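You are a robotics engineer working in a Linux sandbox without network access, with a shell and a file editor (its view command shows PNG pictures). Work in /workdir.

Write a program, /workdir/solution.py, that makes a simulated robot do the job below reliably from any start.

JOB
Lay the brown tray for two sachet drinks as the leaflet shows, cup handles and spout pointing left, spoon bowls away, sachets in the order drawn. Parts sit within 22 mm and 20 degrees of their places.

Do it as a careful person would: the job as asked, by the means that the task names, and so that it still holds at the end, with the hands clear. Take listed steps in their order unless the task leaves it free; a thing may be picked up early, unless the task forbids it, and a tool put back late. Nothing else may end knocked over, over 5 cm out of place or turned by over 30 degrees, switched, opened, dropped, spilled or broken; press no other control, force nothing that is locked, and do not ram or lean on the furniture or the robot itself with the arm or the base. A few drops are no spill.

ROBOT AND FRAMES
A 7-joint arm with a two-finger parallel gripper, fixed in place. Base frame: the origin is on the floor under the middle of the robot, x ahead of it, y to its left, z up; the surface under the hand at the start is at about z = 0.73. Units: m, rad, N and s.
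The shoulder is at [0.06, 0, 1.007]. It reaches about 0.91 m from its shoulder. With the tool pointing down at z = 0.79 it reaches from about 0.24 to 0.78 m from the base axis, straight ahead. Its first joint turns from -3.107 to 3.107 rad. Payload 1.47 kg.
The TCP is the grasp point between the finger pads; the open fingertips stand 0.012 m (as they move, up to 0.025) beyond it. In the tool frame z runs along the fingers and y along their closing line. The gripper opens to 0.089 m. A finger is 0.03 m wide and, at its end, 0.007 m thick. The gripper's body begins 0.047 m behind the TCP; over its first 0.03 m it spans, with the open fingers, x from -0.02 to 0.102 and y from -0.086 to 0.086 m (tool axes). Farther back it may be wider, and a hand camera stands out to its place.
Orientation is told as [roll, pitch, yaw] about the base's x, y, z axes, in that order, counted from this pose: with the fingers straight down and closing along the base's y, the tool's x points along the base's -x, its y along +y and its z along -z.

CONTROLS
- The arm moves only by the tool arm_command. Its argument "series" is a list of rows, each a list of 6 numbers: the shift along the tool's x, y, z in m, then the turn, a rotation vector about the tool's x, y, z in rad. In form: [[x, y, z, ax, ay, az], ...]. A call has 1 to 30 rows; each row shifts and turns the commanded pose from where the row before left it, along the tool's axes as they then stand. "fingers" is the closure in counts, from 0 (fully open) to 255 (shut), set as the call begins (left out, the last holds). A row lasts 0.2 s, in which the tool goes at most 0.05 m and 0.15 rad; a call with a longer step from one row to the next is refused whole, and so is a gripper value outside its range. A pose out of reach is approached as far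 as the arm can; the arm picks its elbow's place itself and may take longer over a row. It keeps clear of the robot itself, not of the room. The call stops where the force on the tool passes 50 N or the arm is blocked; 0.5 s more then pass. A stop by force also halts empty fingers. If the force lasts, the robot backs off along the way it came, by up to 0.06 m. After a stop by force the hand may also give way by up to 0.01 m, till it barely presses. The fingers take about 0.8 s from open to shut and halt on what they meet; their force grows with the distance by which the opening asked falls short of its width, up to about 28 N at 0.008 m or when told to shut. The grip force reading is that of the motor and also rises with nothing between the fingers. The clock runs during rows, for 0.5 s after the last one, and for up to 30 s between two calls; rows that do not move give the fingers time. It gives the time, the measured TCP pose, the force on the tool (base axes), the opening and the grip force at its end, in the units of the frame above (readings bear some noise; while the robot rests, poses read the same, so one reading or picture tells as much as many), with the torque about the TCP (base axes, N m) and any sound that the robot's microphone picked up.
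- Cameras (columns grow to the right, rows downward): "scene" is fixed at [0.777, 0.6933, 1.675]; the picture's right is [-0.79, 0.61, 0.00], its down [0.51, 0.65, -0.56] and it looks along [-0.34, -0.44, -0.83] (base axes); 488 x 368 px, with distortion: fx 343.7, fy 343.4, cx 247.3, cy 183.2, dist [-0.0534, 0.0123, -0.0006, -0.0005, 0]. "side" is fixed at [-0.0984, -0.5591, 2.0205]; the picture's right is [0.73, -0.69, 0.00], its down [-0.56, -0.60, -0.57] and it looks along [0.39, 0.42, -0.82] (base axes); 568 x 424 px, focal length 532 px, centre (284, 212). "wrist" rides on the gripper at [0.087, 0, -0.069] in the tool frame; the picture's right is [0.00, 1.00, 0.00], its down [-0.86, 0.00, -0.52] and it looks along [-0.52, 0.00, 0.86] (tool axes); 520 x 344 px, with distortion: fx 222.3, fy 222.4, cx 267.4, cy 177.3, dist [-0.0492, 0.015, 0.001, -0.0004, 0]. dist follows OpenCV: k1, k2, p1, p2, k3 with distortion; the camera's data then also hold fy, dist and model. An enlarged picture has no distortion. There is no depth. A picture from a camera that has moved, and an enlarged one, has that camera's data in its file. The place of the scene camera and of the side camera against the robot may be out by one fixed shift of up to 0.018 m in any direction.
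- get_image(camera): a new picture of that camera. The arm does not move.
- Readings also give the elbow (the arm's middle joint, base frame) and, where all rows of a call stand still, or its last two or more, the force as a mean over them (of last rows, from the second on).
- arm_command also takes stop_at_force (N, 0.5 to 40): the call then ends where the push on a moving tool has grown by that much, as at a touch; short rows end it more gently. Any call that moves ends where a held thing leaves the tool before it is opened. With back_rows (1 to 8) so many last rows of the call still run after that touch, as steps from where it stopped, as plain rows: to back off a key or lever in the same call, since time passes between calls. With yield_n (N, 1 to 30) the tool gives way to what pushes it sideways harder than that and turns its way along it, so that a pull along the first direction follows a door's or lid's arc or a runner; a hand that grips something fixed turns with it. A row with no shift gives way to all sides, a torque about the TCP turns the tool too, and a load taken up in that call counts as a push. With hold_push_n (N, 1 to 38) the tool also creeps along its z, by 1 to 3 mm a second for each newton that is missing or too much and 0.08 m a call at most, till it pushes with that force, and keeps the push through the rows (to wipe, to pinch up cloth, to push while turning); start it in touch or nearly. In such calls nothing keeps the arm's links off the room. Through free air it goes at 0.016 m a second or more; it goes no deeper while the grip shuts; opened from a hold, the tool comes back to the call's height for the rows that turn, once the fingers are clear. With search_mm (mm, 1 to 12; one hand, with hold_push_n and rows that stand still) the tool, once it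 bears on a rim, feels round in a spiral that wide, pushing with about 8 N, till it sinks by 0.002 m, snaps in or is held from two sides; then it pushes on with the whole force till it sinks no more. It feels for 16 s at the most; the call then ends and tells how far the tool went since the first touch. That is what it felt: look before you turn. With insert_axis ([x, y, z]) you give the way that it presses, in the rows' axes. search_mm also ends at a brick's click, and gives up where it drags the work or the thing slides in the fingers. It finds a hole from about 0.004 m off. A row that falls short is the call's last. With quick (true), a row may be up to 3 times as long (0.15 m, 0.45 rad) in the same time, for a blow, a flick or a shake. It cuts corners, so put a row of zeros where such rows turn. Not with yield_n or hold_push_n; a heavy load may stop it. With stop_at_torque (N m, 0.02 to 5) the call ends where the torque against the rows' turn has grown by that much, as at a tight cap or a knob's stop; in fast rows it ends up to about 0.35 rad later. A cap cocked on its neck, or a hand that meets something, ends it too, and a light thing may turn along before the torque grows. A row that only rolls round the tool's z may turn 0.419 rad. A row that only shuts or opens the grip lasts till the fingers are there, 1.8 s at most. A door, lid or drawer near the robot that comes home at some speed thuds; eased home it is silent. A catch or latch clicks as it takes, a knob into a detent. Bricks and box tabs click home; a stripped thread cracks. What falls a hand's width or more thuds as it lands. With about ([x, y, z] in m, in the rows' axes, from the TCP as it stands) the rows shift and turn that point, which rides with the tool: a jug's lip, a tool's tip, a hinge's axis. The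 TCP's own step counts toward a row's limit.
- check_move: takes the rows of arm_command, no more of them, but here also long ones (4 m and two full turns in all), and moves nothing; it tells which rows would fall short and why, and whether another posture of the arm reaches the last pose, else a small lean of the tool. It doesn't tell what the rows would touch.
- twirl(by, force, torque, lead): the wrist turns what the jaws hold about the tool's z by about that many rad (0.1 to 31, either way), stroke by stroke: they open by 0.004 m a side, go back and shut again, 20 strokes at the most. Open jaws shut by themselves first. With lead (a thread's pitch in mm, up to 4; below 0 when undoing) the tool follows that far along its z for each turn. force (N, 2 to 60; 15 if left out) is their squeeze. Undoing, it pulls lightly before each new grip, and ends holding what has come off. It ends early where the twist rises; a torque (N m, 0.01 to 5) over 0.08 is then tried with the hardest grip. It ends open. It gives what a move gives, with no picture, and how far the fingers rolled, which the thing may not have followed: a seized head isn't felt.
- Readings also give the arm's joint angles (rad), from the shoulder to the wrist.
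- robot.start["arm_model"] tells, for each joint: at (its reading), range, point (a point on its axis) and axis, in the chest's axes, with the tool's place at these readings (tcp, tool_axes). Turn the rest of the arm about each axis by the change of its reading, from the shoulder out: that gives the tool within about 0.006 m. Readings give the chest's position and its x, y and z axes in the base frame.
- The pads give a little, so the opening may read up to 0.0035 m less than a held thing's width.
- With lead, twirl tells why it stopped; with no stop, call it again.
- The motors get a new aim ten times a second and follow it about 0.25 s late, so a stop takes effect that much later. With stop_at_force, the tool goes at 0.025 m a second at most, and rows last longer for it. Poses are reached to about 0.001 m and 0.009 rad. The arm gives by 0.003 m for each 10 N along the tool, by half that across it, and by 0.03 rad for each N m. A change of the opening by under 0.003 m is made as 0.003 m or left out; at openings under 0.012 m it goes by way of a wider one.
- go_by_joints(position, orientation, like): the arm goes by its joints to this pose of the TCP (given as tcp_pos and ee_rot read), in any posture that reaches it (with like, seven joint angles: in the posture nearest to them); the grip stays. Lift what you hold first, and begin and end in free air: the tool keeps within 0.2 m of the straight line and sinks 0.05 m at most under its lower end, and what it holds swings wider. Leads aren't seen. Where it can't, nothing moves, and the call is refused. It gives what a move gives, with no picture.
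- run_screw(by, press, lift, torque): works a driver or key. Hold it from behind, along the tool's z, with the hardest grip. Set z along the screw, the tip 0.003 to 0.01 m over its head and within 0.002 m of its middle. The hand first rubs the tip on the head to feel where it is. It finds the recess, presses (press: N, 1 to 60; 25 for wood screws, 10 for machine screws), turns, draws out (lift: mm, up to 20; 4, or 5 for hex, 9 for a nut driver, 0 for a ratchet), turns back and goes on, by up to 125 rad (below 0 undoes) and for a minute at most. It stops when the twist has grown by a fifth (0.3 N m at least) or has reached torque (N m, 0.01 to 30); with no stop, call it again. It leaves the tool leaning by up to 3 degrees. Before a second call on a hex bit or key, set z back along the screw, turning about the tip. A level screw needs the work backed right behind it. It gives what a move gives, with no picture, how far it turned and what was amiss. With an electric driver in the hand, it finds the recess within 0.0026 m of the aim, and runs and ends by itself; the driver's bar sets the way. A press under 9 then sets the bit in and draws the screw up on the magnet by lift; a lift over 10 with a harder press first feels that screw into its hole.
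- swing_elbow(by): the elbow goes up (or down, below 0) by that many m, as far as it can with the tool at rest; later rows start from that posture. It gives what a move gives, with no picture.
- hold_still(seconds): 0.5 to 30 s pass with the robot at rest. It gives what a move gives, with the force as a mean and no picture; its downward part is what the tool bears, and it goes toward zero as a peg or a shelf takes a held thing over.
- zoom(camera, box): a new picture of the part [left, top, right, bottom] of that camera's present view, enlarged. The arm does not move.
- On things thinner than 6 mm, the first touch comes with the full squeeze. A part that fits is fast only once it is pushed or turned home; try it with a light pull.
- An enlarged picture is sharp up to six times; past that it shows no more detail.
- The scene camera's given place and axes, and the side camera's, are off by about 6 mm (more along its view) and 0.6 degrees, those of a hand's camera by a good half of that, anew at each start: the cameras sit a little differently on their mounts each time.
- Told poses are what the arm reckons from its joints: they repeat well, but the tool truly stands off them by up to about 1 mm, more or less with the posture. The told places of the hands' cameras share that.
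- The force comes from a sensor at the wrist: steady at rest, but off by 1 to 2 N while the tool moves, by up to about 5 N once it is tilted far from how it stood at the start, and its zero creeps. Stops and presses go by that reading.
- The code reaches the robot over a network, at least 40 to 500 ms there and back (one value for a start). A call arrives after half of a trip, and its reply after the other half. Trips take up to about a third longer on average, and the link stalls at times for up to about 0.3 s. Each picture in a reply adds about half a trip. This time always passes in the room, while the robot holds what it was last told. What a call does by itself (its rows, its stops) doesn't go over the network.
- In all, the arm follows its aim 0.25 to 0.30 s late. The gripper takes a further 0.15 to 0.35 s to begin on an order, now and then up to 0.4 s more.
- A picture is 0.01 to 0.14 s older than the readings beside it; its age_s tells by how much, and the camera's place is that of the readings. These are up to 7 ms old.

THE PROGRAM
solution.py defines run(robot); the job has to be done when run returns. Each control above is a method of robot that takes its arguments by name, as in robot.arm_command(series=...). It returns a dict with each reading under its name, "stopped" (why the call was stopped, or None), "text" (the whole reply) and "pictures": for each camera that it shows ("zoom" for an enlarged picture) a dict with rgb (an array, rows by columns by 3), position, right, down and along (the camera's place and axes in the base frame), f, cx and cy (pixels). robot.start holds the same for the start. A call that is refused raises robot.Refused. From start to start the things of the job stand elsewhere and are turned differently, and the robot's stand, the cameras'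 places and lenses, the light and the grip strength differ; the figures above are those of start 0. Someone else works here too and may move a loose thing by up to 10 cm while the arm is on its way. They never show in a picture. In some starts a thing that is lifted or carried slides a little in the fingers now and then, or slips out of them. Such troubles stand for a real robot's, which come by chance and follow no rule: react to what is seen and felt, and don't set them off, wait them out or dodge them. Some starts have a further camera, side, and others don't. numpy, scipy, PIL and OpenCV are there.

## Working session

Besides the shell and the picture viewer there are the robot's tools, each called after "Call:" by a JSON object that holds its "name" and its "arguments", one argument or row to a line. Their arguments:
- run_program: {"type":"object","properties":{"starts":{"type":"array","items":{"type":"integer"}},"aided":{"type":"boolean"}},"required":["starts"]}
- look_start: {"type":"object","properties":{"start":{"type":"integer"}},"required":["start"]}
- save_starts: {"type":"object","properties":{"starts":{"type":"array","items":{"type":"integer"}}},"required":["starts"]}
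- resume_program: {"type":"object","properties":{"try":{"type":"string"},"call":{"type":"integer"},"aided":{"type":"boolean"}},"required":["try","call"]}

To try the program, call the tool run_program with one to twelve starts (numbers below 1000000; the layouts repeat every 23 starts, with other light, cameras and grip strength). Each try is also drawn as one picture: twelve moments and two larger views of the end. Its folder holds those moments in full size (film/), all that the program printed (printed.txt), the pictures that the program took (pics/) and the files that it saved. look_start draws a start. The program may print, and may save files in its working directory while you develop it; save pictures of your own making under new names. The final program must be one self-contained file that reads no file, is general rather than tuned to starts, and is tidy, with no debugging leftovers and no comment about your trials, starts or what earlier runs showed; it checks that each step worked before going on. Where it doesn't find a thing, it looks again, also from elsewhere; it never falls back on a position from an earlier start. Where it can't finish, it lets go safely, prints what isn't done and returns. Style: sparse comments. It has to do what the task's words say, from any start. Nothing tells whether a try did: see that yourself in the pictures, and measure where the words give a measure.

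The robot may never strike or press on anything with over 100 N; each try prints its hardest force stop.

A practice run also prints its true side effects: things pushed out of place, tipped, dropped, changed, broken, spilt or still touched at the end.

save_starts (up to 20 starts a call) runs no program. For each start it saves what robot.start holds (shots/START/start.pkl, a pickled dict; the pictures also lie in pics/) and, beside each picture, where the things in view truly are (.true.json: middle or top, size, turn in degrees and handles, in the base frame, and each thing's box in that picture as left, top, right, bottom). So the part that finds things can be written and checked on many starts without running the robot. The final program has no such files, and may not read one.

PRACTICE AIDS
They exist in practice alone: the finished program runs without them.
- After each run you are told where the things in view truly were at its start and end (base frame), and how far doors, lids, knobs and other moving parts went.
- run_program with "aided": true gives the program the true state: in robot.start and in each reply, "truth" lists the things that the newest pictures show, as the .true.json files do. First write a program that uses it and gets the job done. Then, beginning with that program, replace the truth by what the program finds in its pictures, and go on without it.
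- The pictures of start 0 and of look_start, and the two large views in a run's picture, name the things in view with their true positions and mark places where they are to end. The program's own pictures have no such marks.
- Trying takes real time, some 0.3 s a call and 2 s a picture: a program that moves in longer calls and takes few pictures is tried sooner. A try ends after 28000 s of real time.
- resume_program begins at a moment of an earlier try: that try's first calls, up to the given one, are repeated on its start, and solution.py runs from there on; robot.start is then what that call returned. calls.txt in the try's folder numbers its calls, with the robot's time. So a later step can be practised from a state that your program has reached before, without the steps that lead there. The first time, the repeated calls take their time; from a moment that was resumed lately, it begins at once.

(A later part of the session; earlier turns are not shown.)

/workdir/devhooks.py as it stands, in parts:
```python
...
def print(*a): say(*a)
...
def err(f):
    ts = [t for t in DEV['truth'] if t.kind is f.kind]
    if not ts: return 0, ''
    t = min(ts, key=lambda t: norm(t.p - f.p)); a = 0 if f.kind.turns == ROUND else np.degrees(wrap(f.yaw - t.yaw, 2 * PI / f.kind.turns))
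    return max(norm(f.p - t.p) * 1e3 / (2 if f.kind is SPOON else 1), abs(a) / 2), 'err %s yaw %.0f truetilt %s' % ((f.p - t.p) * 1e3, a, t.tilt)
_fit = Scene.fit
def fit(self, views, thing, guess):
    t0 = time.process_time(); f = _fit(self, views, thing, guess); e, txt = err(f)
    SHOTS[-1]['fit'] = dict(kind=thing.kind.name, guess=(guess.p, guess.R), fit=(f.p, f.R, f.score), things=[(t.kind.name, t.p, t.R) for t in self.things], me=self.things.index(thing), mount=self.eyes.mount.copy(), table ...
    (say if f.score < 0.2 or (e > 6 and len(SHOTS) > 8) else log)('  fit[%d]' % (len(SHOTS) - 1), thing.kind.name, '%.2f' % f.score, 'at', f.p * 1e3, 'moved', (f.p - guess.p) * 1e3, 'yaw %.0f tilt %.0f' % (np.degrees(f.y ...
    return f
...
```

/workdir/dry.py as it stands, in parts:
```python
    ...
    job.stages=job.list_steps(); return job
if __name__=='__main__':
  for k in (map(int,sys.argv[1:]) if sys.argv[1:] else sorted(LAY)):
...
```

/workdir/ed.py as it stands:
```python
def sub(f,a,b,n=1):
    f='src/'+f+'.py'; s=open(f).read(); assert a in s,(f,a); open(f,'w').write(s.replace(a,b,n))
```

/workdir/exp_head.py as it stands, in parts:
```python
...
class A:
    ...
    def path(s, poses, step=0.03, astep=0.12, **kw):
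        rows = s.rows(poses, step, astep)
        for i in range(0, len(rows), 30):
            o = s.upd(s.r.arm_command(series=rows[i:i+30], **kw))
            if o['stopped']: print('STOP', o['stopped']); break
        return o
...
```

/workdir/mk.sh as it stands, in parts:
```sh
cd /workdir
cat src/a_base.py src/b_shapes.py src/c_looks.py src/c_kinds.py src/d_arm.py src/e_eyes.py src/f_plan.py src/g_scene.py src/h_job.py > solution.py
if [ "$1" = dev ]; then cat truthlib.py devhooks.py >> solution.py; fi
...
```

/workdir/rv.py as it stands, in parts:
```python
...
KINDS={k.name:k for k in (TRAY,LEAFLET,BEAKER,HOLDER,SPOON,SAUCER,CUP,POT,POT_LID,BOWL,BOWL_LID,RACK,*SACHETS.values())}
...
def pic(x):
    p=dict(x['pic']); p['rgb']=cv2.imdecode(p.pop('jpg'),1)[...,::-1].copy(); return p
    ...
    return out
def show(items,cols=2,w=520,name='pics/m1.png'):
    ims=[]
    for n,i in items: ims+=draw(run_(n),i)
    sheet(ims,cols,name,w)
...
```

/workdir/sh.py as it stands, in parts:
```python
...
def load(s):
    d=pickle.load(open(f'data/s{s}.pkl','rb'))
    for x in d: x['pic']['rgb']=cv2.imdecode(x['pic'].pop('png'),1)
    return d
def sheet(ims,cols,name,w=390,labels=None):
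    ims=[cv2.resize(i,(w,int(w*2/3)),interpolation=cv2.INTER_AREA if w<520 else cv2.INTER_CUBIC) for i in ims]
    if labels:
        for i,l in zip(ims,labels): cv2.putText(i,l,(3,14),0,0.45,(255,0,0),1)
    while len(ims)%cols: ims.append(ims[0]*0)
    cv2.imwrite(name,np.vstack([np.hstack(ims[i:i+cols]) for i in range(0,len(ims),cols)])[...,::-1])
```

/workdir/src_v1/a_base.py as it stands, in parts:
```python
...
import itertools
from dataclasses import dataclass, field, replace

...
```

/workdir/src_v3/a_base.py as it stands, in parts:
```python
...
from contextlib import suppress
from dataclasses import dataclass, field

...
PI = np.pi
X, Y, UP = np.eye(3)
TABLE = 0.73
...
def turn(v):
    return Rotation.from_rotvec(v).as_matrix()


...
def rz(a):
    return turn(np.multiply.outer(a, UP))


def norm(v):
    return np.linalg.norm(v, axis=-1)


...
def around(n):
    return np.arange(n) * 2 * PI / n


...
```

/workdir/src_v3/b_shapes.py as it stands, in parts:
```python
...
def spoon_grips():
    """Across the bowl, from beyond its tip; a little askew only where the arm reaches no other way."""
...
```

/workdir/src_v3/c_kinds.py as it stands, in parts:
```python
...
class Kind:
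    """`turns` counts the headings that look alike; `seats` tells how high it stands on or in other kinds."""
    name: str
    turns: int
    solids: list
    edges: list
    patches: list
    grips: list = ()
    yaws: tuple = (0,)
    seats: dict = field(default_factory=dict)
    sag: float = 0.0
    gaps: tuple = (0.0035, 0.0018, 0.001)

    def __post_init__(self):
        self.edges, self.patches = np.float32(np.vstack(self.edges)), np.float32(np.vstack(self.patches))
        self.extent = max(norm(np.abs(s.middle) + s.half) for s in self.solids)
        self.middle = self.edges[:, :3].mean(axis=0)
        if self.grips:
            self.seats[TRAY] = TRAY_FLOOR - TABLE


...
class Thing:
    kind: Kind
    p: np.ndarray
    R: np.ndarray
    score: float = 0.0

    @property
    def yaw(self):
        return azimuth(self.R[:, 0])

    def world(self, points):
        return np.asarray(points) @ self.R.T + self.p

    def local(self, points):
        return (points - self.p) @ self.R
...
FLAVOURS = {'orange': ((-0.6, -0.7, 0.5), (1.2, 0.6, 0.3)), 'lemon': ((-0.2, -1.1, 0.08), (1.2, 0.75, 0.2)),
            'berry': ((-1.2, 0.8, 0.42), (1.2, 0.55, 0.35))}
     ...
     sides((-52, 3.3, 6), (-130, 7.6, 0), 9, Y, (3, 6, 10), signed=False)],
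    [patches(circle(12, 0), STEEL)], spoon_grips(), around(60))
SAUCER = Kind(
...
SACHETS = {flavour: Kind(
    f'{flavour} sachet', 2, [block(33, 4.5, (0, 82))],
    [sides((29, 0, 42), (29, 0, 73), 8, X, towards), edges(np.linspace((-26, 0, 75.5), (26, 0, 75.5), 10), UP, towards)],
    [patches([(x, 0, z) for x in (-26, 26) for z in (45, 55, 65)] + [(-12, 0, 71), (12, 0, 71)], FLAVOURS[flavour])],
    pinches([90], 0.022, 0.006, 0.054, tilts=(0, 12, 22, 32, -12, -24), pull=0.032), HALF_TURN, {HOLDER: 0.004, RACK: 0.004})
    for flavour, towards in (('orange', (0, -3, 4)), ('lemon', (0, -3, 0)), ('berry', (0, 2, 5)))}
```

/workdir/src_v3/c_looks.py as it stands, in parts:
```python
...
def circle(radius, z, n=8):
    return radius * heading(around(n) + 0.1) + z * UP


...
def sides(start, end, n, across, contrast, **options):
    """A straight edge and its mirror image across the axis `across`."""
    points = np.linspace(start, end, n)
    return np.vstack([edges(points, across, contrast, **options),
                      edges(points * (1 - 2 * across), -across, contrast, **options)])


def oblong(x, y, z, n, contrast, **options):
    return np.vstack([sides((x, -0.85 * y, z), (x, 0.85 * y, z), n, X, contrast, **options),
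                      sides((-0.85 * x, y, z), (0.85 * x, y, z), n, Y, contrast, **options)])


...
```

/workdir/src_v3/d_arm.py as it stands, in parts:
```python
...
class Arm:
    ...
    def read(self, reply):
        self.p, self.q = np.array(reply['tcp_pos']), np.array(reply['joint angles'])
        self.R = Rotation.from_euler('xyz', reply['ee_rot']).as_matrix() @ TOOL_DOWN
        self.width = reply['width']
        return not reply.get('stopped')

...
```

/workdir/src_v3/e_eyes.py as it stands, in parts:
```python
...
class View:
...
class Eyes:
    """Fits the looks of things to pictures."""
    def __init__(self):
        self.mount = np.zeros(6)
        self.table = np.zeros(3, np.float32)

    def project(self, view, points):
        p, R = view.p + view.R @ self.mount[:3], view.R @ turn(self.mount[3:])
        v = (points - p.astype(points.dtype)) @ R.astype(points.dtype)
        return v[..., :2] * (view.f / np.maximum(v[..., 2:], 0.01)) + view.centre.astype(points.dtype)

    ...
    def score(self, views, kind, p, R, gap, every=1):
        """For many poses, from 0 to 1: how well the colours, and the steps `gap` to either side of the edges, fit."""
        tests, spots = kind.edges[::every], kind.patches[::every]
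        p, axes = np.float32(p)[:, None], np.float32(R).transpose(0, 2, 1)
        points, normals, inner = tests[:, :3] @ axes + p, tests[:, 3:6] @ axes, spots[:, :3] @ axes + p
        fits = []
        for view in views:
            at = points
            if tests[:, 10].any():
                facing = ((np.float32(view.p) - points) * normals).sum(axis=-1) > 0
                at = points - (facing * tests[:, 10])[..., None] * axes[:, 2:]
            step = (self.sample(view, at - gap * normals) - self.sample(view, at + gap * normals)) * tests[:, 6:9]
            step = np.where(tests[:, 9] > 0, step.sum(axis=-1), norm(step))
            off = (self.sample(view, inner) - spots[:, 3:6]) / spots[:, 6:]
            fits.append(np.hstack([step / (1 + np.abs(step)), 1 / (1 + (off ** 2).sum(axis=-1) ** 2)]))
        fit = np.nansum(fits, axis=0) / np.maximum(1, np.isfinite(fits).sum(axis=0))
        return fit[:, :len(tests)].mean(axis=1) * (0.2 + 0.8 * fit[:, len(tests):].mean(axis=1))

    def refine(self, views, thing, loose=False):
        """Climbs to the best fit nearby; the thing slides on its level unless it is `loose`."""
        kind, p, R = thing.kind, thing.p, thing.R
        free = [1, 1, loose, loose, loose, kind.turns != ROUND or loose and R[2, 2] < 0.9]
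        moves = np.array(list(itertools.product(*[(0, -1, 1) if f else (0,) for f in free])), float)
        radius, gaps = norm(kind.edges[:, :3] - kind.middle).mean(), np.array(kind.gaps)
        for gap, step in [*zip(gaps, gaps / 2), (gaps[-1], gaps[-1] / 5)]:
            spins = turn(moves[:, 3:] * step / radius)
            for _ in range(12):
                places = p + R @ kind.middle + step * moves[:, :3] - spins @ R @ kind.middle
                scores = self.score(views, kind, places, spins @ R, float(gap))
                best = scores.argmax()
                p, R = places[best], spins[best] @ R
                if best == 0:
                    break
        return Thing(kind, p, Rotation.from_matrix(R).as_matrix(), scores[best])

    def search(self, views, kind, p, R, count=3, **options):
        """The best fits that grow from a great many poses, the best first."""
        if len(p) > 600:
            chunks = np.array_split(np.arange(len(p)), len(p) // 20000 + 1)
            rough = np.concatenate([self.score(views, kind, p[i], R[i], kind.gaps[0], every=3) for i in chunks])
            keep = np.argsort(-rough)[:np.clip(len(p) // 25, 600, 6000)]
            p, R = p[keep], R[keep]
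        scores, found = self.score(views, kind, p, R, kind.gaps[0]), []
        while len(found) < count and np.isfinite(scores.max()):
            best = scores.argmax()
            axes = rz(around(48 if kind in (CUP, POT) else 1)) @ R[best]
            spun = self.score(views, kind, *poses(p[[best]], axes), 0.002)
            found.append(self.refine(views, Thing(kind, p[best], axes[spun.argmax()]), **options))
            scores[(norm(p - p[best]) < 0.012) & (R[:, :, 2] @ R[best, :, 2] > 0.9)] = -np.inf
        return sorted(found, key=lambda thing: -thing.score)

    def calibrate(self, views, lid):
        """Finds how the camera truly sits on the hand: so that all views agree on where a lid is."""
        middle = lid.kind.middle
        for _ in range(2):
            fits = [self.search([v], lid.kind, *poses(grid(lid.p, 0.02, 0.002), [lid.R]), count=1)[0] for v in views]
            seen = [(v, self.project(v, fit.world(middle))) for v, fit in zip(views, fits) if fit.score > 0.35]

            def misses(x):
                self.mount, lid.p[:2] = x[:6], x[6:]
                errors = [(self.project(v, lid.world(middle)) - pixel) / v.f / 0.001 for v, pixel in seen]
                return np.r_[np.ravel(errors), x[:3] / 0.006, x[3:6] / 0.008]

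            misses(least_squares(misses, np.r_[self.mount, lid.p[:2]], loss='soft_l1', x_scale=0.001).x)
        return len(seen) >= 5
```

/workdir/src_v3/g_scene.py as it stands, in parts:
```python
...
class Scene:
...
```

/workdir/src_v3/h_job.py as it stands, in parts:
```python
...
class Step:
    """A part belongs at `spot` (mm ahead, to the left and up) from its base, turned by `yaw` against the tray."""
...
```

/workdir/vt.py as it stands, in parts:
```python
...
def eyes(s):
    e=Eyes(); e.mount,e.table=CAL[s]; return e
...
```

```bash
cd /workdir && python3 - <<'E'
from ed import sub
sub('h_job','''            [Step('left saucer', saucers[0], tray, (-58, 137, 5)), Step('right saucer', saucers[1], tray, (-58, -73, 5)),
             Step('right spoon', spoons[0], tray, (14, -176, 15)), Step('left spoon', spoons[1], tray, (14, 34, 15)),
             Step('rack', rack, tray, (86, 143, 5)), Step('pot', pot, tray, (88, -45, 5), PI / 2),
             Step('sugar bowl', bowl, tray, (95, -172, 5))],''',
'''            [Step('right spoon', spoons[0], tray, (14, -176, 15)), Step('left spoon', spoons[1], tray, (14, 34, 15)),
             Step('left saucer', saucers[0], tray, (-58, 137, 5)), Step('right saucer', saucers[1], tray, (-58, -73, 5)),
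             Step('sugar bowl', bowl, tray, (95, -172, 5)), Step('pot', pot, tray, (88, -45, 5), PI / 2),
             Step('rack', rack, tray, (86, 143, 5))],''')
sub('d_arm','''        middle = flat.mean(axis=0)
        vias = [[middle], [[0.42, middle[1], 0]], [[0.5, start[1], 0]], [[0.45, start[1], 0], [0.45, end[1], 0]]]
''','''        middle = flat.mean(axis=0)
        vias = [[middle]] + [[[x, y, 0] for y in ys] for ys in (middle[1:2], flat[:1, 1], flat[:, 1]) for x in (0.52, 0.45, 0.38)]
''')
E
export OMP_NUM_THREADS=1; python3 dry.py > o1.txt; cat o1.txt
```

```text
0 4s rspo:c0.0,g6,h26 lspo:c0.0,g14,h25 lsau:c0.0,g14,h11 rsau:c0.0,g14,h11 ssug:c0.2,g17,h10 ppot:c0.2,g40,h13 rrac:c0.0,g4,h8
1 9s rspo:c0.3,g6,h26 lspo:c0.0,g14,h25 lsau:c0.0,g14,h11 rsau:c0.0,g14,h11 ssug:c0.2,g19,h12 ppot:c0.2,g40,h13 rrac:c0.0,g4,h10
2 6s rspo:c0.3,g6,h26 lspo:c0.5,g14,h26 lsau:c0.0,g14,h11 rsau:c0.0,g14,h11 ssug:c0.0,g14,h12 ppot:c0.2,g40,h13 rrac:c0.0,g4,h12
3 7s rspo:c0.0,g6,h26 lspo:c1.0,g14,h26 lsau:c0.0,g14,h11 rsau:c0.0,g14,h13 ssug:c0.0,g14,h10 ppot:c0.4,g40,h15 rrac:c0.6,g5,h15
4 4s rspo:c0.0,g6,h26 lspo:c0.0,g14,h25 lsau:c0.0,g14,h11 rsau:c0.0,g14,h15 ssug:c0.4,g22,h12 ppot:c0.0,g40,h13 rrac:c0.2,g5,h12
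5 5s rspo:c0.3,g6,h26 lspo:c0.0,g14,h25 lsau:c0.0,g14,h11 rsau:c0.0,g14,h11 ssug:c0.6,g22,h16 ppot:c0.0,g40,h13 rrac:c0.0,g4,h8
6 6s rspo:c0.0,g6,h26 lspo:c1.0,g14,h27 lsau:c0.0,g14,h11 rsau:c0.0,g14,h11 ssug:c0.0,g14,h10 ppot:c0.4,g40,h15 rrac:c0.0,g4,h12
7 4s rspo:c0.0,g6,h26 lspo:c0.0,g14,h25 lsau:c0.0,g14,h11 rsau:c0.0,g14,h11 ssug:c0.0,g14,h10 ppot:c0.0,g40,h13 rrac:c0.0,g4,h12
8 4s rspo:c0.0,g6,h26 lspo:c0.0,g14,h25 lsau:c0.0,g14,h11 rsau:c0.0,g14,h11 ssug:c0.6,g22,h16 ppot:c0.4,g40,h13 rrac:c0.0,g4,h8
9 6s rspo:c0.0,g6,h26 lspo:c0.5,g14,h26 lsau:c0.0,g14,h11 rsau:c0.0,g14,h11 ssug:c0.0,g14,h10 ppot:c0.0,g40,h13 rrac:c0.0,g4,h12
10 4s rspo:c0.0,g8,h26 lspo:c0.0,g14,h25 lsau:c0.0,g14,h11 rsau:c0.0,g14,h13 ssug:c0.2,g19,h10 ppot:c0.0,g40,h13 rrac:c0.0,g4,h12
11 6s rspo:c0.0,g6,h26 lspo:c0.8,g14,h26 lsau:c0.0,g14,h11 rsau:c0.0,g14,h15 ssug:c0.4,g17,h10 ppot:c0.2,g40,h15 rrac:c0.0,g4,h10
12 6s rspo:c0.0,g6,h26 lspo:c0.0,g14,h25 lsau:c0.0,g14,h11 rsau:c0.0,g14,h11 ssug:c0.2,g17,h10 ppot:c0.4,g40,h17 rrac:c0.0,g4,h8
13 6s rspo:c0.0,g6,h26 lspo:c4.0,g14,h27 lsau:c0.0,g14,h11 rsau:c0.0,g14,h13 ssug:c0.2,g17,h10 ppot:c0.2,g40,h13 rrac:c0.0,g4,h8
14 6s rspo:c0.0,g8,h26 lspo:c0.5,g12,h26 lsau:c0.0,g14,h11 rsau:c0.0,g14,h11 ssug:c0.2,g19,h10 ppot:c0.2,g40,h13 rrac:c3.1,g34,h16
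15 4s rspo:c0.0,g6,h26 lspo:c0.0,g14,h25 lsau:c0.0,g14,h11 rsau:c0.0,g14,h11 ssug:c0.0,g14,h10 ppot:c0.2,g40,h13 rrac:c3.2,g36,h16
16 6s rspo:c0.0,g6,h26 lspo:c0.5,g14,h26 lsau:c0.0,g14,h11 rsau:c0.0,g14,h11 ssug:c0.4,g22,h12 ppot:c0.2,g40,h13 rrac:c0.0,g4,h10
17 3s rspo:c0.3,g6,h27 lspo:c0.0,g14,h25 lsau:c0.0,g14,h11 rsau:c0.0,g14,h11 ssug:c0.2,g17,h10 ppot:c0.4,g40,h13 rrac:c0.0,g4,h8
18 4s rspo:c0.3,g6,h26 lspo:c3.0,g15,h25 lsau:c0.0,g14,h11 rsau:c0.0,g14,h11 ssug:c0.0,g15,h10 ppot:c0.6,g40,h16 rrac:c0.0,g4,h8
19 4s rspo:c0.0,g6,h26 lspo:c0.0,g14,h25 lsau:c0.0,g14,h13 rsau:c0.0,g14,h11 ssug:c1.0,g31,h13 ppot:c0.0,g40,h13 rrac:c0.2,g5,h12
20 7s rspo:c0.3,g6,h26 lspo:c1.0,g14,h27 lsau:c0.0,g14,h11 rsau:c0.0,g14,h15 ssug:c0.2,g17,h12 ppot:c0.2,g40,h13 rrac:c0.0,g4,h12
21 6s rspo:c0.3,g6,h26 lspo:c0.0,g14,h25 lsau:c0.0,g14,h11 rsau:c0.0,g14,h15 ssug:c0.0,g15,h10 ppot:c0.4,g40,h15 rrac:c0.2,g5,h8
22 4s rspo:c0.0,g6,h26 lspo:c0.0,g14,h25 lsau:c0.0,g14,h11 rsau:c0.0,g14,h13 ssug:c0.0,g15,h10 ppot:c0.0,g40,h13 rrac:c0.0,g4,h12
```

```bash
cd /workdir && grep -i -E "slip|lost|barred|missed|moved|met some" runs/0[01]*/printed.txt runs/021*/printed.txt runs/02[23]*/printed.txt | grep -v "fit\[" | sed -e 's/runs.//' -e 's/.printed.txt//' | cut -c1-110 | head -70; ls -d runs/0* | cut -d_ -f1 | uniq -c | tr '\n' ' '
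```

```text
015_start15:   MOVED saucer [6. 2. 0.] yaw 165 t 
015_start15:   MOVED saucer [ 5. -3.  0.] yaw 1 t 
015_start15:   MOVED cup [ 2.  -4.2  0. ] yaw -24 t 
015_start15:   MOVED spoon [ 137.8 -206.8   -2.3] yaw -152 t 
015_start15:   MOVED cup [-6.  -3.4  0. ] yaw -30 t 
015_start15:   MOVED spoon [0.9 4.  0.7] yaw 0 t 
015_start15:   MOVED tray [-100.   36.    0.] yaw 3 t 
015_start15:   MOVED saucer [-105.   33.    0.] yaw 2 t 
015_start15:   MOVED cup [-73.6  52.4   0. ] yaw 7 t 
015_start15:   MOVED spoon [-89.  37.   0.] yaw 3 t 
015_start15:   MOVED saucer [-94.  34.   0.] yaw 3 t 
015_start15:   MOVED spoon [-100.1   37.     0. ] yaw 3 t 
015_start15:   MOVED rack [ 2. 11. -5.] yaw -165 t 
015_start15:   MOVED pot [ 93.7 241.9   0. ] yaw -71 t 
015_start15:   MOVED rack [ 15. -12.   0.] yaw -18 t 
015_start15:rack moved
015_start15:sugar bowl the grip missed
015_start15:   MOVED sugar bowl [ 81. -23.   0.] yaw -12 t 
015_start15:   MOVED cup [ 2.7 -4.5  0. ] yaw 0 t 
015_start15:   MOVED sachet [ 7.7 -2.   0. ] yaw 4 t 
015_start15:   MOVED sachet [0. 4. 0.] yaw -1 t 
016_start13:   MOVED saucer [-6. -1.  0.] yaw 164 t 
016_start13:   MOVED spoon [0.2 5.8 0.7] yaw 14 t 
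016_start13:   MOVED spoon [  1.9 -11.    0. ] yaw -3 t 
016_start13:   MOVED cup [ 77.1 -63.4 -27. ] yaw -8 t 
016_start13:right cup the grip missed
016_start13:   MOVED spoon [-2.4 -5.   0. ] yaw -4 t 
016_start13:   MOVED saucer [-6.  9.  0.] yaw -4 t 
016_start13:   MOVED cup [-6.3 -6.1 16. ] yaw 3 t 
016_start13:   MOVED cup [-4.  -2.2  0. ] yaw 13 t 
016_start15:   MOVED saucer [-4. -3.  0.] yaw -179 t 
016_start15:   MOVED saucer [-4.  2.  0.] yaw 0 t 
016_start15:   MOVED spoon beaker [-1.  5.  0.] yaw 7 t 
016_start15:   MOVED cup [ 2.2 -5.5  0. ] yaw 1 t 
016_start15:    lost w 0.0 F [ 0.1 -0.1 -0.2] q7 0.04 q3 0.02 stopped in row 8: the held thing left the tool; 
016_start15:pot lid lost
016_start15:   MOVED sachet [ 4. -4.  0.] yaw 0 t 
016_start5:   MOVED saucer [-6.  2.  0.] yaw 1 t 
016_start5:   MOVED cup [4.1 0.5 0. ] yaw -4 t 
016_start5:   MOVED cup [ 1.5 -4.5  0. ] yaw -2 t 
017_start100:right saucer the fingers met something
017_start100:   MOVED locate saucer [  5. -95.   0.] yaw -4 tilt 0
017_start103:    lost sugar lid w 0.0 from grip [-0.2 -0.3 75.1] stopped in row 6: the held thing left the too
017_start103:sugar lid lost
017_start103:    lost pot lid w 0.0 from grip [  66.6 -227.3  131.5] stopped in row 8: the held thing left the
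017_start103:pot lid lost
017_start103:   MOVED locate pot lid [  54. -181.    0.] yaw -4 tilt 0
017_start103:    lost pot lid w 0.0 from grip [ 0.2 -0.4 85.9] stopped in row 7: the held thing left the tool;
017_start103:pot lid lost
017_start108:   MOVED confirm sugar bowl [ 90. -27.   0.] yaw -4 tilt 0
017_start108:sugar bowl moved
017_start110:right saucer the fingers met something
017_start110:   MOVED locate saucer [ 24. -36.   0.] yaw -2 tilt 0
018_start0:right spoon: it slipped out of the fingers
018_start102:pot lid: it has been moved
018_start5:rack: the fingers met something
019_start200:right saucer: it has been moved
019_start201:lemon sachet: its way was barred
019_start203:left saucer: the fingers met something
019_start203:pot lid: it has been moved
019_start204:rack: it has been moved
019_start205:left saucer: it has been moved
019_start207:pot: it has been moved
019_start209:sugar bowl: it has been moved
019_start210:rack: its way was barred
019_start210:sugar lid: it has been moved
019_start211:rack: it has been moved
021_start300:right saucer: it slipped out of the fingers
021_start301:pot: it has been moved
021_start304:sugar lid: it has been moved
      1 runs/003       1 runs/004       1 runs/005       1 runs/006       1 runs/007       1 runs/008       1 runs/009       1 runs/010       2 runs/011       4 runs/012       6 runs/013       1 runs/014       1 runs/015       3 runs/016      10 runs/017       3 runs/018      12 runs/019       2 runs/020      12 runs/021      12 runs/022       6 runs/023       1 runs/024       1 runs/025 
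```

```bash
cd /workdir && cat > mkcases.py <<'E'
exec(open('rv.py').read())
import re
NAMES = {'pot': 'hot water pot', 'rack': 'sachet rack'}
cases=[]
def add(d,D,i,f,guess):
    name=NAMES.get(f['kind'],f['kind']); ts=[t for x in D['shots'][i-1:i+1] for t in x['truth'] if t['name']==name and 'centre' in t]
    t=min(ts,key=lambda t:norm((np.array(t['centre'])-guess)[:2])) if ts else None
    cases.append(dict(run=d[5:],i=i,shots=D['shots'][i-1:i+1],f=f,guess=guess,truth=t))
for d in sorted(sum([glob.glob(f'runs/{p}*') for p in sys.argv[1:]],[])):
    if not os.path.exists(d+'/shots.pkl'): continue
    D=pickle.load(open(d+'/shots.pkl','rb')); L=open(d+'/log.txt').read().split('\n')
    for i,x in enumerate(D['shots']):
        if 'drop' in x: add(d,D,i,x['drop'],x['drop']['at'])
    if any('drop' in x for x in D['shots']): continue
    for n,l in enumerate(L):
        m=re.search(r'DROP\[(\d+)\] (?:left |right )?([a-z ]+?) \d',l) or re.search(r'#(\d+) (?:left |right )?([a-z ]+): it slipped',l)
        if m:
            for l2 in L[n:]:
                m2=re.search(r'fit\[(\d+)\] '+m[2]+r' -?\d',l2)
                if m2:
                    i=int(m2[1]); f=D['shots'][i]['fit']; add(d,D,i,f,f['guess'][0]); break
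old=pickle.load(open('data/cases.pkl','rb')) if os.path.exists('data/cases.pkl') else []
pickle.dump(old+cases,open('data/cases.pkl','wb'))
for k,c in enumerate(cases,len(old)):
    t=c['truth'] or {}; print(k,c['run'],c['i'],c['f']['kind'],'off',np.round((np.array(t.get('centre',[0,0,0]))-c['guess'])[:2]*1e3),'z',t.get('centre',[0,0,0])[2],'tilt',t.get('tilt'),'fit %.2f'%c['f']['fit'][2] if 'fit' in c['f'] else '')
E
rm -f data/cases.pkl; export OMP_NUM_THREADS=1; python3 mkcases.py 020 021 022 023
```

```text
0 021_start300 68 saucer off [-296.  363.] z 0 tilt None fit 0.82
1 021_start305 93 rack off [-457.  367.] z 0 tilt None fit 0.65
2 021_start305 105 pot off [-532. -361.] z 0 tilt None fit 0.10
3 021_start309 128 sugar lid off [-506.  368.] z 0 tilt None fit 0.67
4 022_start400 79 spoon off [43. 91.] z 0.809 tilt 49 fit 0.50
5 022_start400 85 spoon off [-42.  11.] z 0.742 tilt 176 fit 0.59
6 022_start400 112 pot off [-85.  21.] z 0.778 tilt 86 fit 0.08
7 022_start400 161 cup off [-34.  58.] z 0.76 tilt 0 fit 0.71
8 022_start400 186 sugar lid off [-20. -32.] z 0.743 tilt 0 fit 0.66
9 022_start400 190 sugar lid off [ -6. -27.] z 0.744 tilt 0 fit 0.64
10 022_start401 84 spoon off [27. 83.] z 0.824 tilt 34 fit 0.26
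11 022_start401 115 pot off [10. 43.] z 0.806 tilt 13 fit 0.20
12 022_start401 156 cup off [ 34. -17.] z 0.76 tilt 0 fit 0.70
13 022_start401 176 sugar lid off [35.  0.] z 0.743 tilt 0 fit 0.68
14 022_start401 188 pot lid off [-19.  32.] z 0.743 tilt 0 fit 0.69
15 022_start402 79 spoon off [50. 62.] z 0.809 tilt 49 fit 0.57
16 022_start402 108 pot off [-16.  26.] z 0.791 tilt 12 fit 0.09
17 022_start402 149 cup off [42. 56.] z 0.76 tilt 0 fit 0.71
18 022_start402 174 sugar lid off [-25. -32.] z 0.743 tilt 0 fit 0.67
19 022_start403 79 spoon off [31. 78.] z 0.821 tilt 40 fit 0.53
20 022_start403 108 pot off [323. 221.] z 0.765 tilt 90 fit 0.06
21 022_start403 149 cup off [-23.  69.] z 0.76 tilt 0 fit 0.72
22 022_start403 175 sugar lid off [ -5. -34.] z 0.743 tilt 0 fit 0.66
23 022_start404 85 spoon off [32. 71.] z 0.825 tilt 33 fit 0.24
24 022_start404 116 pot off [ 54. -16.] z 0.78 tilt 63 fit 0.10
25 022_start404 183 cup off [44. -2.] z 0.76 tilt 0 fit 0.71
26 022_start404 203 sugar lid off [-24. -32.] z 0.743 tilt 0 fit 0.65
27 022_start405 79 spoon off [47. 69.] z 0.81 tilt 51 fit 0.50
28 022_start405 108 pot off [-9. 36.] z 0.79 tilt 9 fit 0.09
29 022_start405 168 sugar lid off [-16. -29.] z 0.743 tilt 0 fit 0.66
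30 022_start406 79 spoon off [49. 80.] z 0.81 tilt 52 fit 0.47
31 022_start406 108 pot off [64. 65.] z 0.791 tilt 28 fit 0.21
32 022_start406 142 cup off [ 31. -30.] z 0.76 tilt 0 fit 0.72
33 022_start406 162 sugar lid off [-14. -35.] z 0.743 tilt 0 fit 0.64
34 022_start406 174 pot lid off [-28. 157.] z 0.743 tilt 0 fit 0.05
35 022_start407 79 spoon off [53. 71.] z 0.809 tilt 49 fit 0.53
36 022_start407 108 pot off [23. 35.] z 0.776 tilt 0 fit 0.48
37 022_start407 134 cup off [ 40. -18.] z 0.76 tilt 0 fit 0.72
38 022_start407 154 sugar lid off [-15. -32.] z 0.743 tilt 0 fit 0.65
39 022_start407 166 pot lid off [-24.  60.] z 0.744 tilt 0 fit 0.69
40 022_start408 79 spoon off [38. 96.] z 0.81 tilt 50 fit 0.47
41 022_start408 108 pot off [54. -3.] z 0.783 tilt 51 fit 0.14
42 022_start408 149 cup off [ 38. -25.] z 0.763 tilt 11 fit 0.56
43 022_start408 175 sugar lid off [-13. -29.] z 0.743 tilt 0 fit 0.67
44 022_start409 79 spoon off [37. 90.] z 0.815 tilt 46 fit 0.56
45 022_start409 85 spoon off [-45. -20.] z 0.742 tilt 176 fit 0.64
46 022_start409 112 pot off [-62. 190.] z 0.765 tilt 90 fit 0.07
47 022_start409 161 cup off [32. 59.] z 0.76 tilt 0 fit 0.75
48 022_start409 183 sugar lid off [-16. -28.] z 0.743 tilt 0 fit 0.65
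49 022_start410 79 spoon off [31. 76.] z 0.821 tilt 38 fit 0.60
50 022_start410 108 pot off [ 57. -30.] z 0.781 tilt 59 fit 0.12
51 022_start410 149 cup off [ 25. -16.] z 0.76 tilt 0 fit 0.74
52 022_start410 169 sugar lid off [-16. -30.] z 0.743 tilt 0 fit 0.65
53 022_start411 83 spoon off [49. 78.] z 0.809 tilt 49 fit 0.57
54 022_start411 89 spoon off [-56.   5.] z 0.742 tilt 7 fit 0.61
55 022_start411 116 pot off [73. 26.] z 0.778 tilt 71 fit 0.11
56 022_start411 157 cup off [ 27. -17.] z 0.76 tilt 0 fit 0.75
57 022_start411 177 sugar lid off [-15. -34.] z 0.743 tilt 0 fit 0.66
58 023_start412 140 orange sachet off [0. 0.] z 0.801 tilt 21 
59 023_start413 182 orange sachet off [0. 0.] z 0.74 tilt 90 
60 023_start413 189 lemon sachet off [0. 0.] z 0.735 tilt 90 
61 023_start413 196 berry sachet off [0. 0.] z 0.745 tilt 86 
62 023_start414 146 orange sachet off [0. 0.] z 0.735 tilt 90 
63 023_start414 153 lemon sachet off [0. 0.] z 0.752 tilt 84 
64 023_start414 160 berry sachet off [0. 0.] z 0.81 tilt 51 
65 023_start415 140 orange sachet off [0. 0.] z 0.757 tilt 58 
66 023_start416 144 orange sachet off [0. 0.] z 0.753 tilt 66 
67 023_start416 151 lemon sachet off [0. 0.] z 0.741 tilt 77 
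68 023_start416 158 berry sachet off [0. 0.] z 0.735 tilt 90 
69 023_start417 140 orange sachet off [0. 0.] z 0.758 tilt 90 
70 023_start417 147 lemon sachet off [0. 0.] z 0.743 tilt 90 
```

```bash
cd /workdir && python3 - <<'E'
from ed import sub
sub('a_base','from dataclasses import dataclass, field','from dataclasses import dataclass, field, replace')
sub('c_kinds','''    """`turns` counts the headings that look alike; `seats` tells how high it stands on or in other kinds."""''',
'''    """`turns` counts the headings that look alike, `seats` tells how high it stands on or in other kinds,
    and `rests` in about which attitudes it may end after a fall."""''')
sub('c_kinds','''    gaps: tuple = (0.0035, 0.0018, 0.001)
''','''    gaps: tuple = (0.0035, 0.0018, 0.001)
    rests: tuple = ((0, 0, 0),)
''')
sub('c_kinds','''    score: float = 0.0
''','''    score: float = 0.0
    fallen: bool = False
''')
sub('c_kinds','spoon_grips(), around(60))','spoon_grips(), around(60), rests=(-0.1 * Y, -0.65 * Y))')
open('src/c_kinds.py','a').write('''# Out of its slot, a sachet shows its whole print and the white label near its top.
FALLEN = {kind: replace(
    kind, edges=[sides((29, 0, 8), (29, 0, 73), 14, X, kind.edges[0, 6:9]),
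                 sides((-26, 0, 36), (26, 0, 36), 10, UP, kind.edges[0, 6:9]) + np.r_[0, 0, 0.041, np.zeros(8)],
                 oblong(24, 7, 0, 4, -kind.edges[0, 6:9])[:, [0, 2, 1, 3, 5, 4, *range(6, 11)]] + np.r_[0, 0, 0.0515, np.zeros(8)]],
    patches=[patches([(x, 0, z) for x in (-21, 21) for z in (11, 21, 31, 39, 64, 71)], FLAVOURS[flavour])],
    rests=np.outer([1.57, 1.1, 0.5], X)) for flavour, kind in SACHETS.items()}
''')
sub('e_eyes','''        self.table = np.zeros(3, np.float32)
''','''        self.table = np.zeros(3, np.float32)
        self.dice = np.random.default_rng(0)
''')
sub('e_eyes','''    def calibrate(self''','''    def roam(self, views, kind, point, reach, n=100000):
        """The best fit in any attitude near a point: of random poses, the better ones are scattered ever more finely."""
        dice, rests = self.dice, turn(np.array(kind.rests, float))
        R = rz(dice.uniform(0, 2 * PI, n)) @ turn(dice.normal(0, 0.15, (n, 3))) @ dice.choice(rests, n)
        middles = np.r_[point[:2], TABLE + 0.06] + dice.uniform(-1, 1, (n, 3)) * [reach, reach, 0.06]
        for gap in np.geomspace(0.008, 0.002, 12):
            scores = self.score(views, kind, middles - R @ kind.middle, R, float(gap), every=3 if gap > 0.005 else 1)
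            best = np.repeat(np.argsort(-scores)[:1000], 12)
            middles = middles[best] + dice.normal(0, 0.5 * gap, (len(best), 3))
            R = turn(dice.normal(0, 0.5 * gap / kind.radius, (len(best), 3))) @ R[best]
        return self.refine(views, Thing(kind, middles[0] - R[0] @ kind.middle, R[0]), loose=True)

    def calibrate(self''')
sub('e_eyes','''        radius, gaps = norm(kind.edges[:, :3] - kind.middle).mean(), np.array(kind.gaps)
''','''        gaps = np.array(kind.gaps)
''')
sub('e_eyes','* step / radius','* step / kind.radius')
sub('c_kinds','''        self.middle = self.edges[:, :3].mean(axis=0)
''','''        self.middle = self.edges[:, :3].mean(axis=0)
        self.radius = norm(self.edges[:, :3] - self.middle).mean()
''')
sub('e_eyes','''        tests, spots = kind.edges[::every], kind.patches[::every]
''','''        if len(p) > 20000:
            return np.hstack([self.score(views, kind, p[i::], R[i::], gap, every) for i in ()])
        tests, spots = kind.edges[::every], kind.patches[::every]
''')
sub('e_eyes','''            return np.hstack([self.score(views, kind, p[i::], R[i::], gap, every) for i in ()])
''','''            return np.hstack([self.score(views, kind, *part, gap, every) for part in zip(*(np.array_split(a, 2) for a in (p, R)))])
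''')
sub('e_eyes','''            chunks = np.array_split(np.arange(len(p)), len(p) // 20000 + 1)
            rough = np.concatenate([self.score(views, kind, p[i], R[i], kind.gaps[0], every=3) for i in chunks])
            keep = np.argsort(-rough)[:np.clip(len(p) // 25, 600, 6000)]
''','''            keep = np.argsort(-self.score(views, kind, p, R, kind.gaps[0], every=3))[:np.clip(len(p) // 25, 600, 6000)]
''')
E
cat > tcase.py <<'E'
exec(open('rv.py').read())
CASES=pickle.load(open('data/cases.pkl','rb'))
def case(k):
    c=CASES[k]; f=c['f']; sc=Scene.__new__(Scene); sc.eyes=Eyes(); sc.eyes.mount,sc.eyes.table=f['mount'],f['table']
    sc.things=[Thing(KINDS[n],p,R) for n,p,R in f['things']]; th=sc.things[f['me']]; th.p=np.r_[c['guess'][:2],TABLE]; th.fallen=True
    return c,sc,th,[View(pic(x)) for x in c['shots']]
def centre(f):
    n=f.kind.name
    return f.world([0,0,0.041]) if 'sachet' in n else f.world([-0.057,0,0]) if n=='spoon' else f.world([-0.004,0,0.046]) if n=='pot' else f.world([0.0135,0,0.03]) if n=='cup' else f.world([0,0,f.kind.solids[0].middle[2]])
def report(k,c,f,t0):
    t=c['truth'] or {}; print(k,f.kind.name,'%.2f'%f.score,'err',np.round((centre(f)-t.get('centre',np.zeros(3)))*1e3),'tilt %.0f'%np.degrees(np.arccos(min(1,f.R[2,2]))),'true',t.get('tilt'),'yaw %.0f'%np.degrees(f.yaw),t.get('yaw'),'cpu %.1f'%(time.time()-t0),flush=True)
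def paint(c,sc,vs,f):
    out=[]
    for x,v in zip(c['shots'],vs):
        im=pic(x)['rgb']; im=np.uint8(255*(im/max(1,np.percentile(im,99.5))).clip(0,1)**0.8)
        for u in sc.eyes.project(v,f.world(f.kind.edges[:,:3])):
            if np.abs(u).max()<2000: cv2.circle(im,(int(round(u[0])),int(round(u[1]))),1,(0,255,0),-1)
        out.append(im)
    return out
if __name__=='__main__':
    ims=[]
    for k in map(int,sys.argv[1:]):
        c,sc,th,vs=case(k); t0=time.time()
        f=sc.eyes.roam(vs,FALLEN.get(th.kind,th.kind),th.p+([0.03,-0.02,0] if 'sachet' in th.kind.name else 0),0.12); report(k,c,f,t0); ims+=paint(c,sc,vs,f)
    sheet(ims,4,'pics/m1.png',400)
E
export OMP_NUM_THREADS=1; python3 tcase.py 58 59 60 61 62 63 64 65 66 67 68 69 70
```

```text
58 orange sachet 0.22 err [-1. -1. -2.] tilt 20 true 21 yaw -89 -90.0 cpu 4.6
59 orange sachet 0.53 err [ 0.  1. -2.] tilt 82 true 90 yaw 76 77.0 cpu 4.6
60 lemon sachet 0.56 err [1. 0. 1.] tilt 89 true 90 yaw -85 -85.0 cpu 4.6
61 berry sachet 0.59 err [1. 0. 0.] tilt 87 true 86 yaw -102 77.0 cpu 4.7
62 orange sachet 0.70 err [-0.  1.  1.] tilt 91 true 90 yaw 4 3.0 cpu 3.9
63 lemon sachet 0.63 err [-1.  1.  2.] tilt 84 true 84 yaw 36 -144.0 cpu 4.3
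64 berry sachet 0.30 err [-0. -1. -0.] tilt 52 true 51 yaw 148 -31.0 cpu 4.5
65 orange sachet 0.56 err [-1. -2.  3.] tilt 59 true 58 yaw -178 2.0 cpu 4.5
66 orange sachet 0.68 err [ 1. -1.  2.] tilt 65 true 66 yaw -71 -70.0 cpu 4.6
67 lemon sachet 0.64 err [-0. -1.  2.] tilt 78 true 77 yaw -140 -140.0 cpu 4.4
68 berry sachet 0.65 err [-1.  1.  1.] tilt 90 true 90 yaw -6 174.0 cpu 3.6
69 orange sachet 0.66 err [ 1. -1.  2.] tilt 90 true 90 yaw -106 -106.0 cpu 4.0
70 lemon sachet 0.41 err [0. 0. 5.] tilt 83 true 90 yaw 12 13.0 cpu 3.6
```

View /workdir/pics/m1.png

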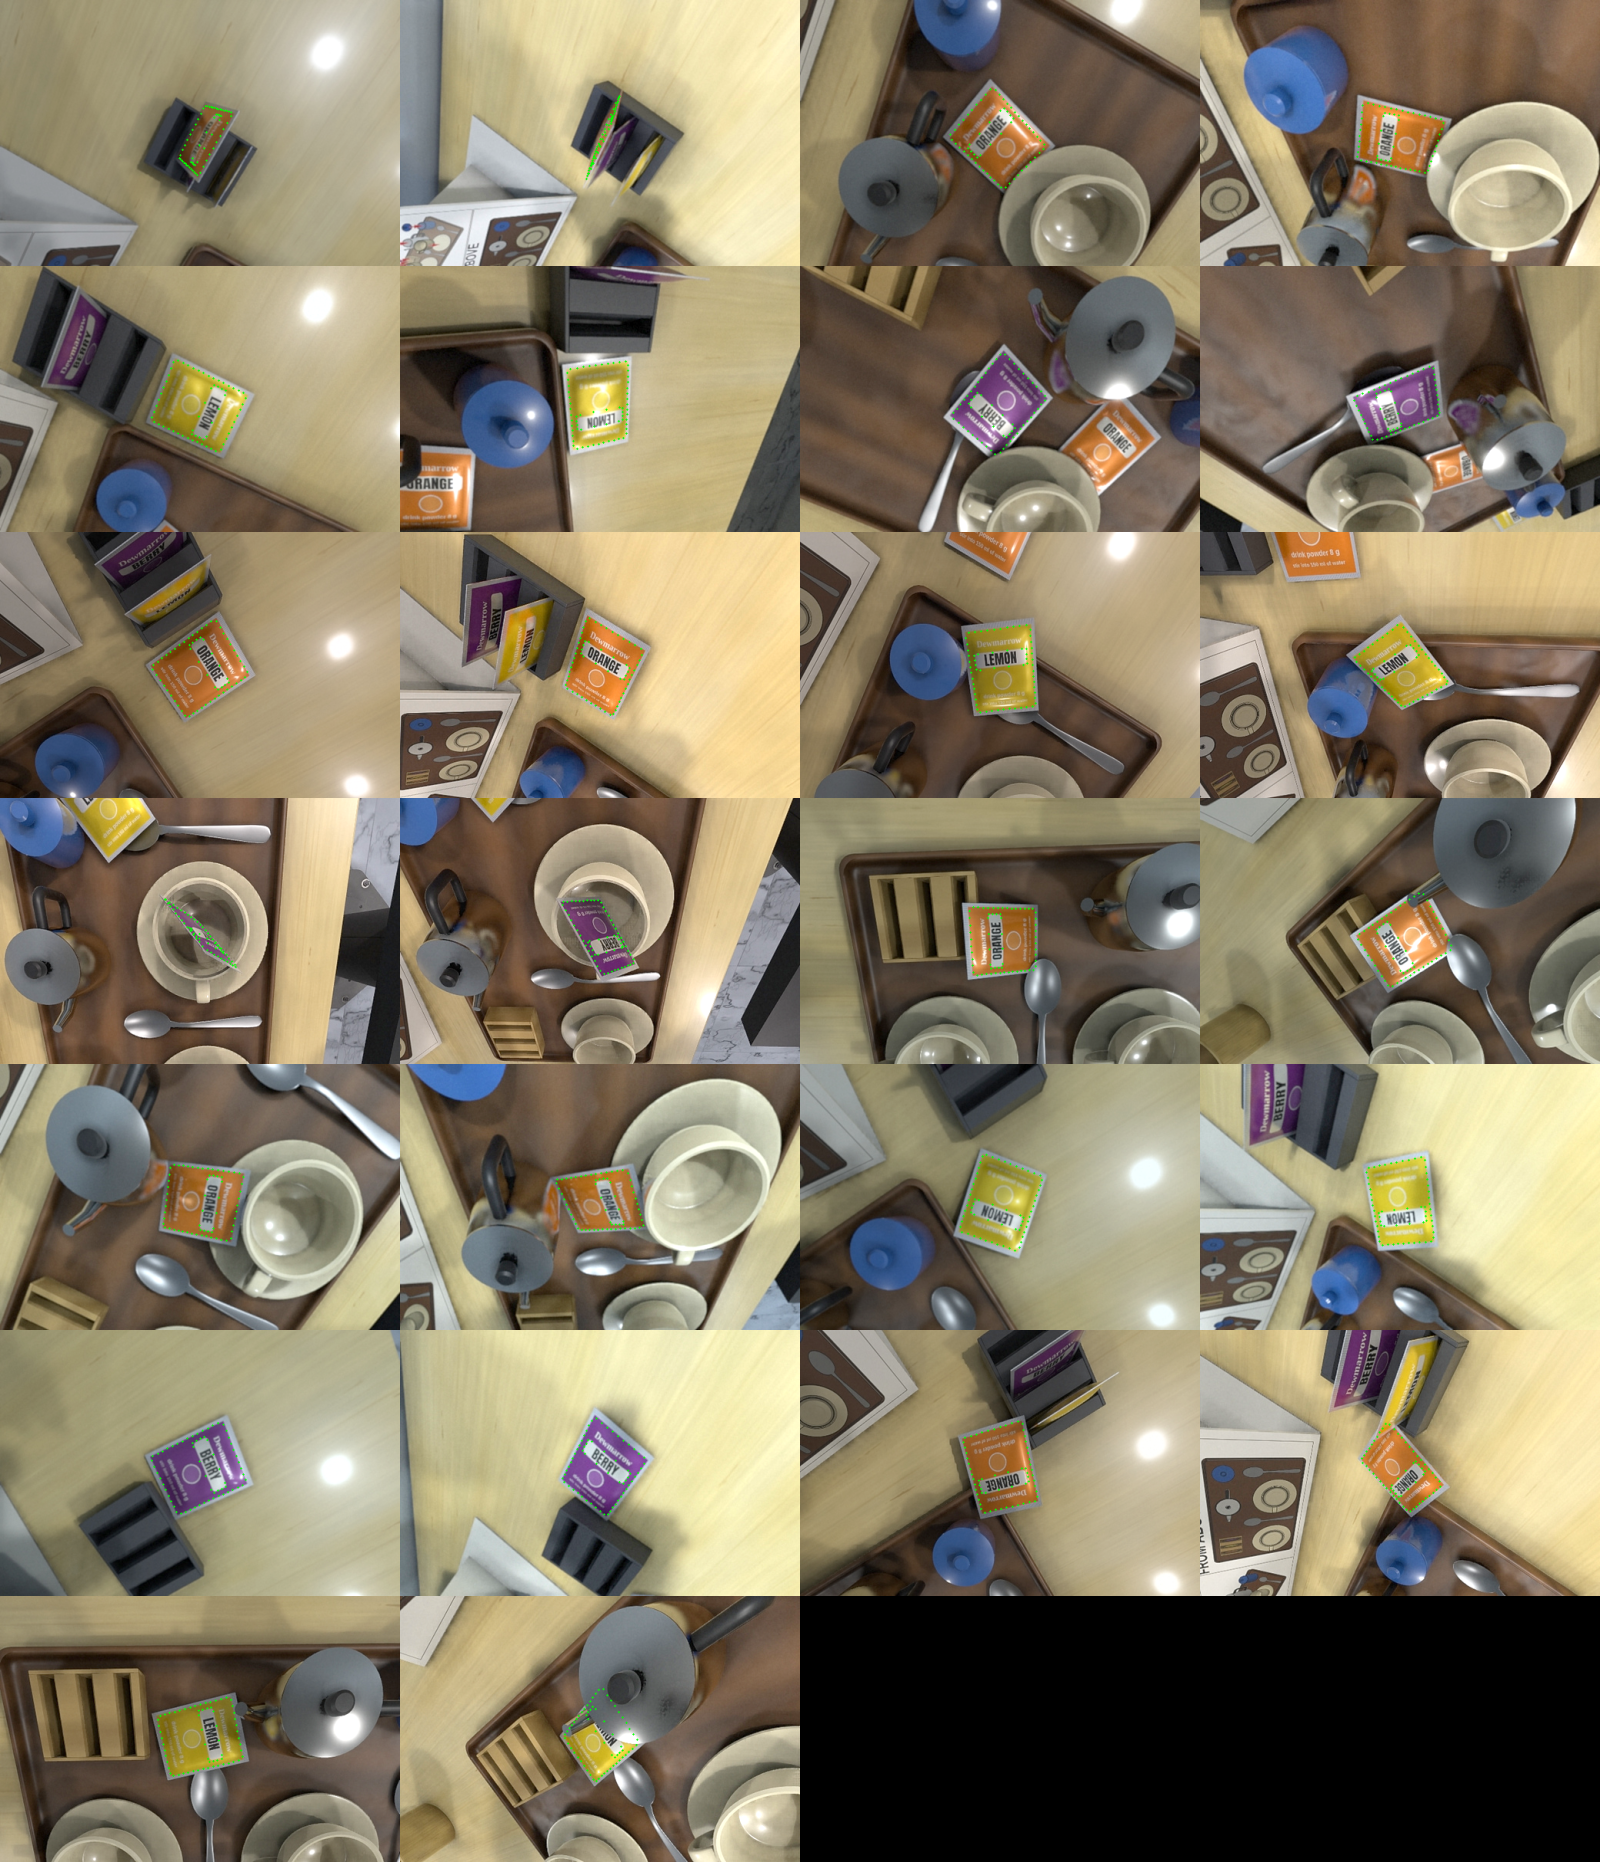

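```bash
cd /workdir && cp pics/m1.png pics/m2.png; export OMP_NUM_THREADS=1; python3 tcase.py 4 5 10 15 19 23 27 44 45 49 54 11 16 28 31 42 41 50
```

```text
4 spoon 0.52 err [-3.  2. -5.] tilt 56 true 49 yaw -156 -160.0 cpu 3.2
5 spoon 0.60 err [-0. -2.  0.] tilt 6 true 176 yaw -30 -30.0 cpu 3.3
10 spoon 0.64 err [-1.  1.  1.] tilt 37 true 34 yaw -157 -157.0 cpu 2.9
15 spoon 0.53 err [  6.  50. -38.] tilt 69 true 49 yaw 126 -169.0 cpu 3.2
19 spoon 0.54 err [-1. -0.  0.] tilt 44 true 40 yaw -153 -153.0 cpu 3.5
23 spoon 0.56 err [-1. -0. -1.] tilt 37 true 33 yaw -172 -172.0 cpu 3.0
27 spoon 0.51 err [-3. -2. -1.] tilt 59 true 51 yaw -134 -136.0 cpu 2.9
44 spoon 0.57 err [ 1.  1. -1.] tilt 48 true 46 yaw -165 -165.0 cpu 3.5
45 spoon 0.64 err [ 1.  2. -1.] tilt 4 true 176 yaw -8 -8.0 cpu 3.7
49 spoon 0.62 err [-1.  1.  1.] tilt 40 true 38 yaw -167 -167.0 cpu 3.8
54 spoon 0.61 err [ 2. -2.  1.] tilt 2 true 7 yaw 6 5.0 cpu 3.8
11 pot 0.54 err [ 0.  2. -1.] tilt 13 true 13 yaw 150 -29.0 cpu 4.7
16 pot 0.39 err [ 1.  1. -1.] tilt 13 true 12 yaw 95 -85.0 cpu 4.9
28 pot 0.57 err [-2.  3. -1.] tilt 12 true 9 yaw 109 -72.0 cpu 4.2
31 pot 0.28 err [13. 26.  7.] tilt 28 true 28 yaw 138 -47.0 cpu 4.2
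42 cup 0.71 err [-0.  0.  1.] tilt 11 true 11 yaw -2 -2.0 cpu 3.4
41 pot 0.18 err [-40.  -5. -45.] tilt 39 true 51 yaw 158 -83.0 cpu 4.1
50 pot 0.16 err [-50.  -6. -25.] tilt 44 true 59 yaw 140 -81.0 cpu 4.8
```

```bash
cd /workdir && export OMP_NUM_THREADS=1; python3 tcase.py 2 6 24 31 41 50 55 16
```

```text
2 pot 0.20 err [574. 361. 753.] tilt 13 true None yaw 137 None cpu 4.9
6 pot 0.20 err [-11.   5. -23.] tilt 49 true 86 yaw 107 -82.0 cpu 4.3
24 pot 0.20 err [-40.  22. -46.] tilt 25 true 63 yaw 96 -100.0 cpu 4.3
31 pot 0.28 err [13. 26.  7.] tilt 28 true 28 yaw 138 -47.0 cpu 4.8
41 pot 0.18 err [-40.  -5. -45.] tilt 39 true 51 yaw 158 -83.0 cpu 5.0
50 pot 0.16 err [-50.  -6. -25.] tilt 44 true 59 yaw 140 -81.0 cpu 5.1
55 pot 0.20 err [-44.   4. -33.] tilt 27 true 71 yaw 103 -89.0 cpu 5.1
16 pot 0.39 err [ 1.  1. -1.] tilt 13 true 12 yaw 95 -85.0 cpu 4.6
```

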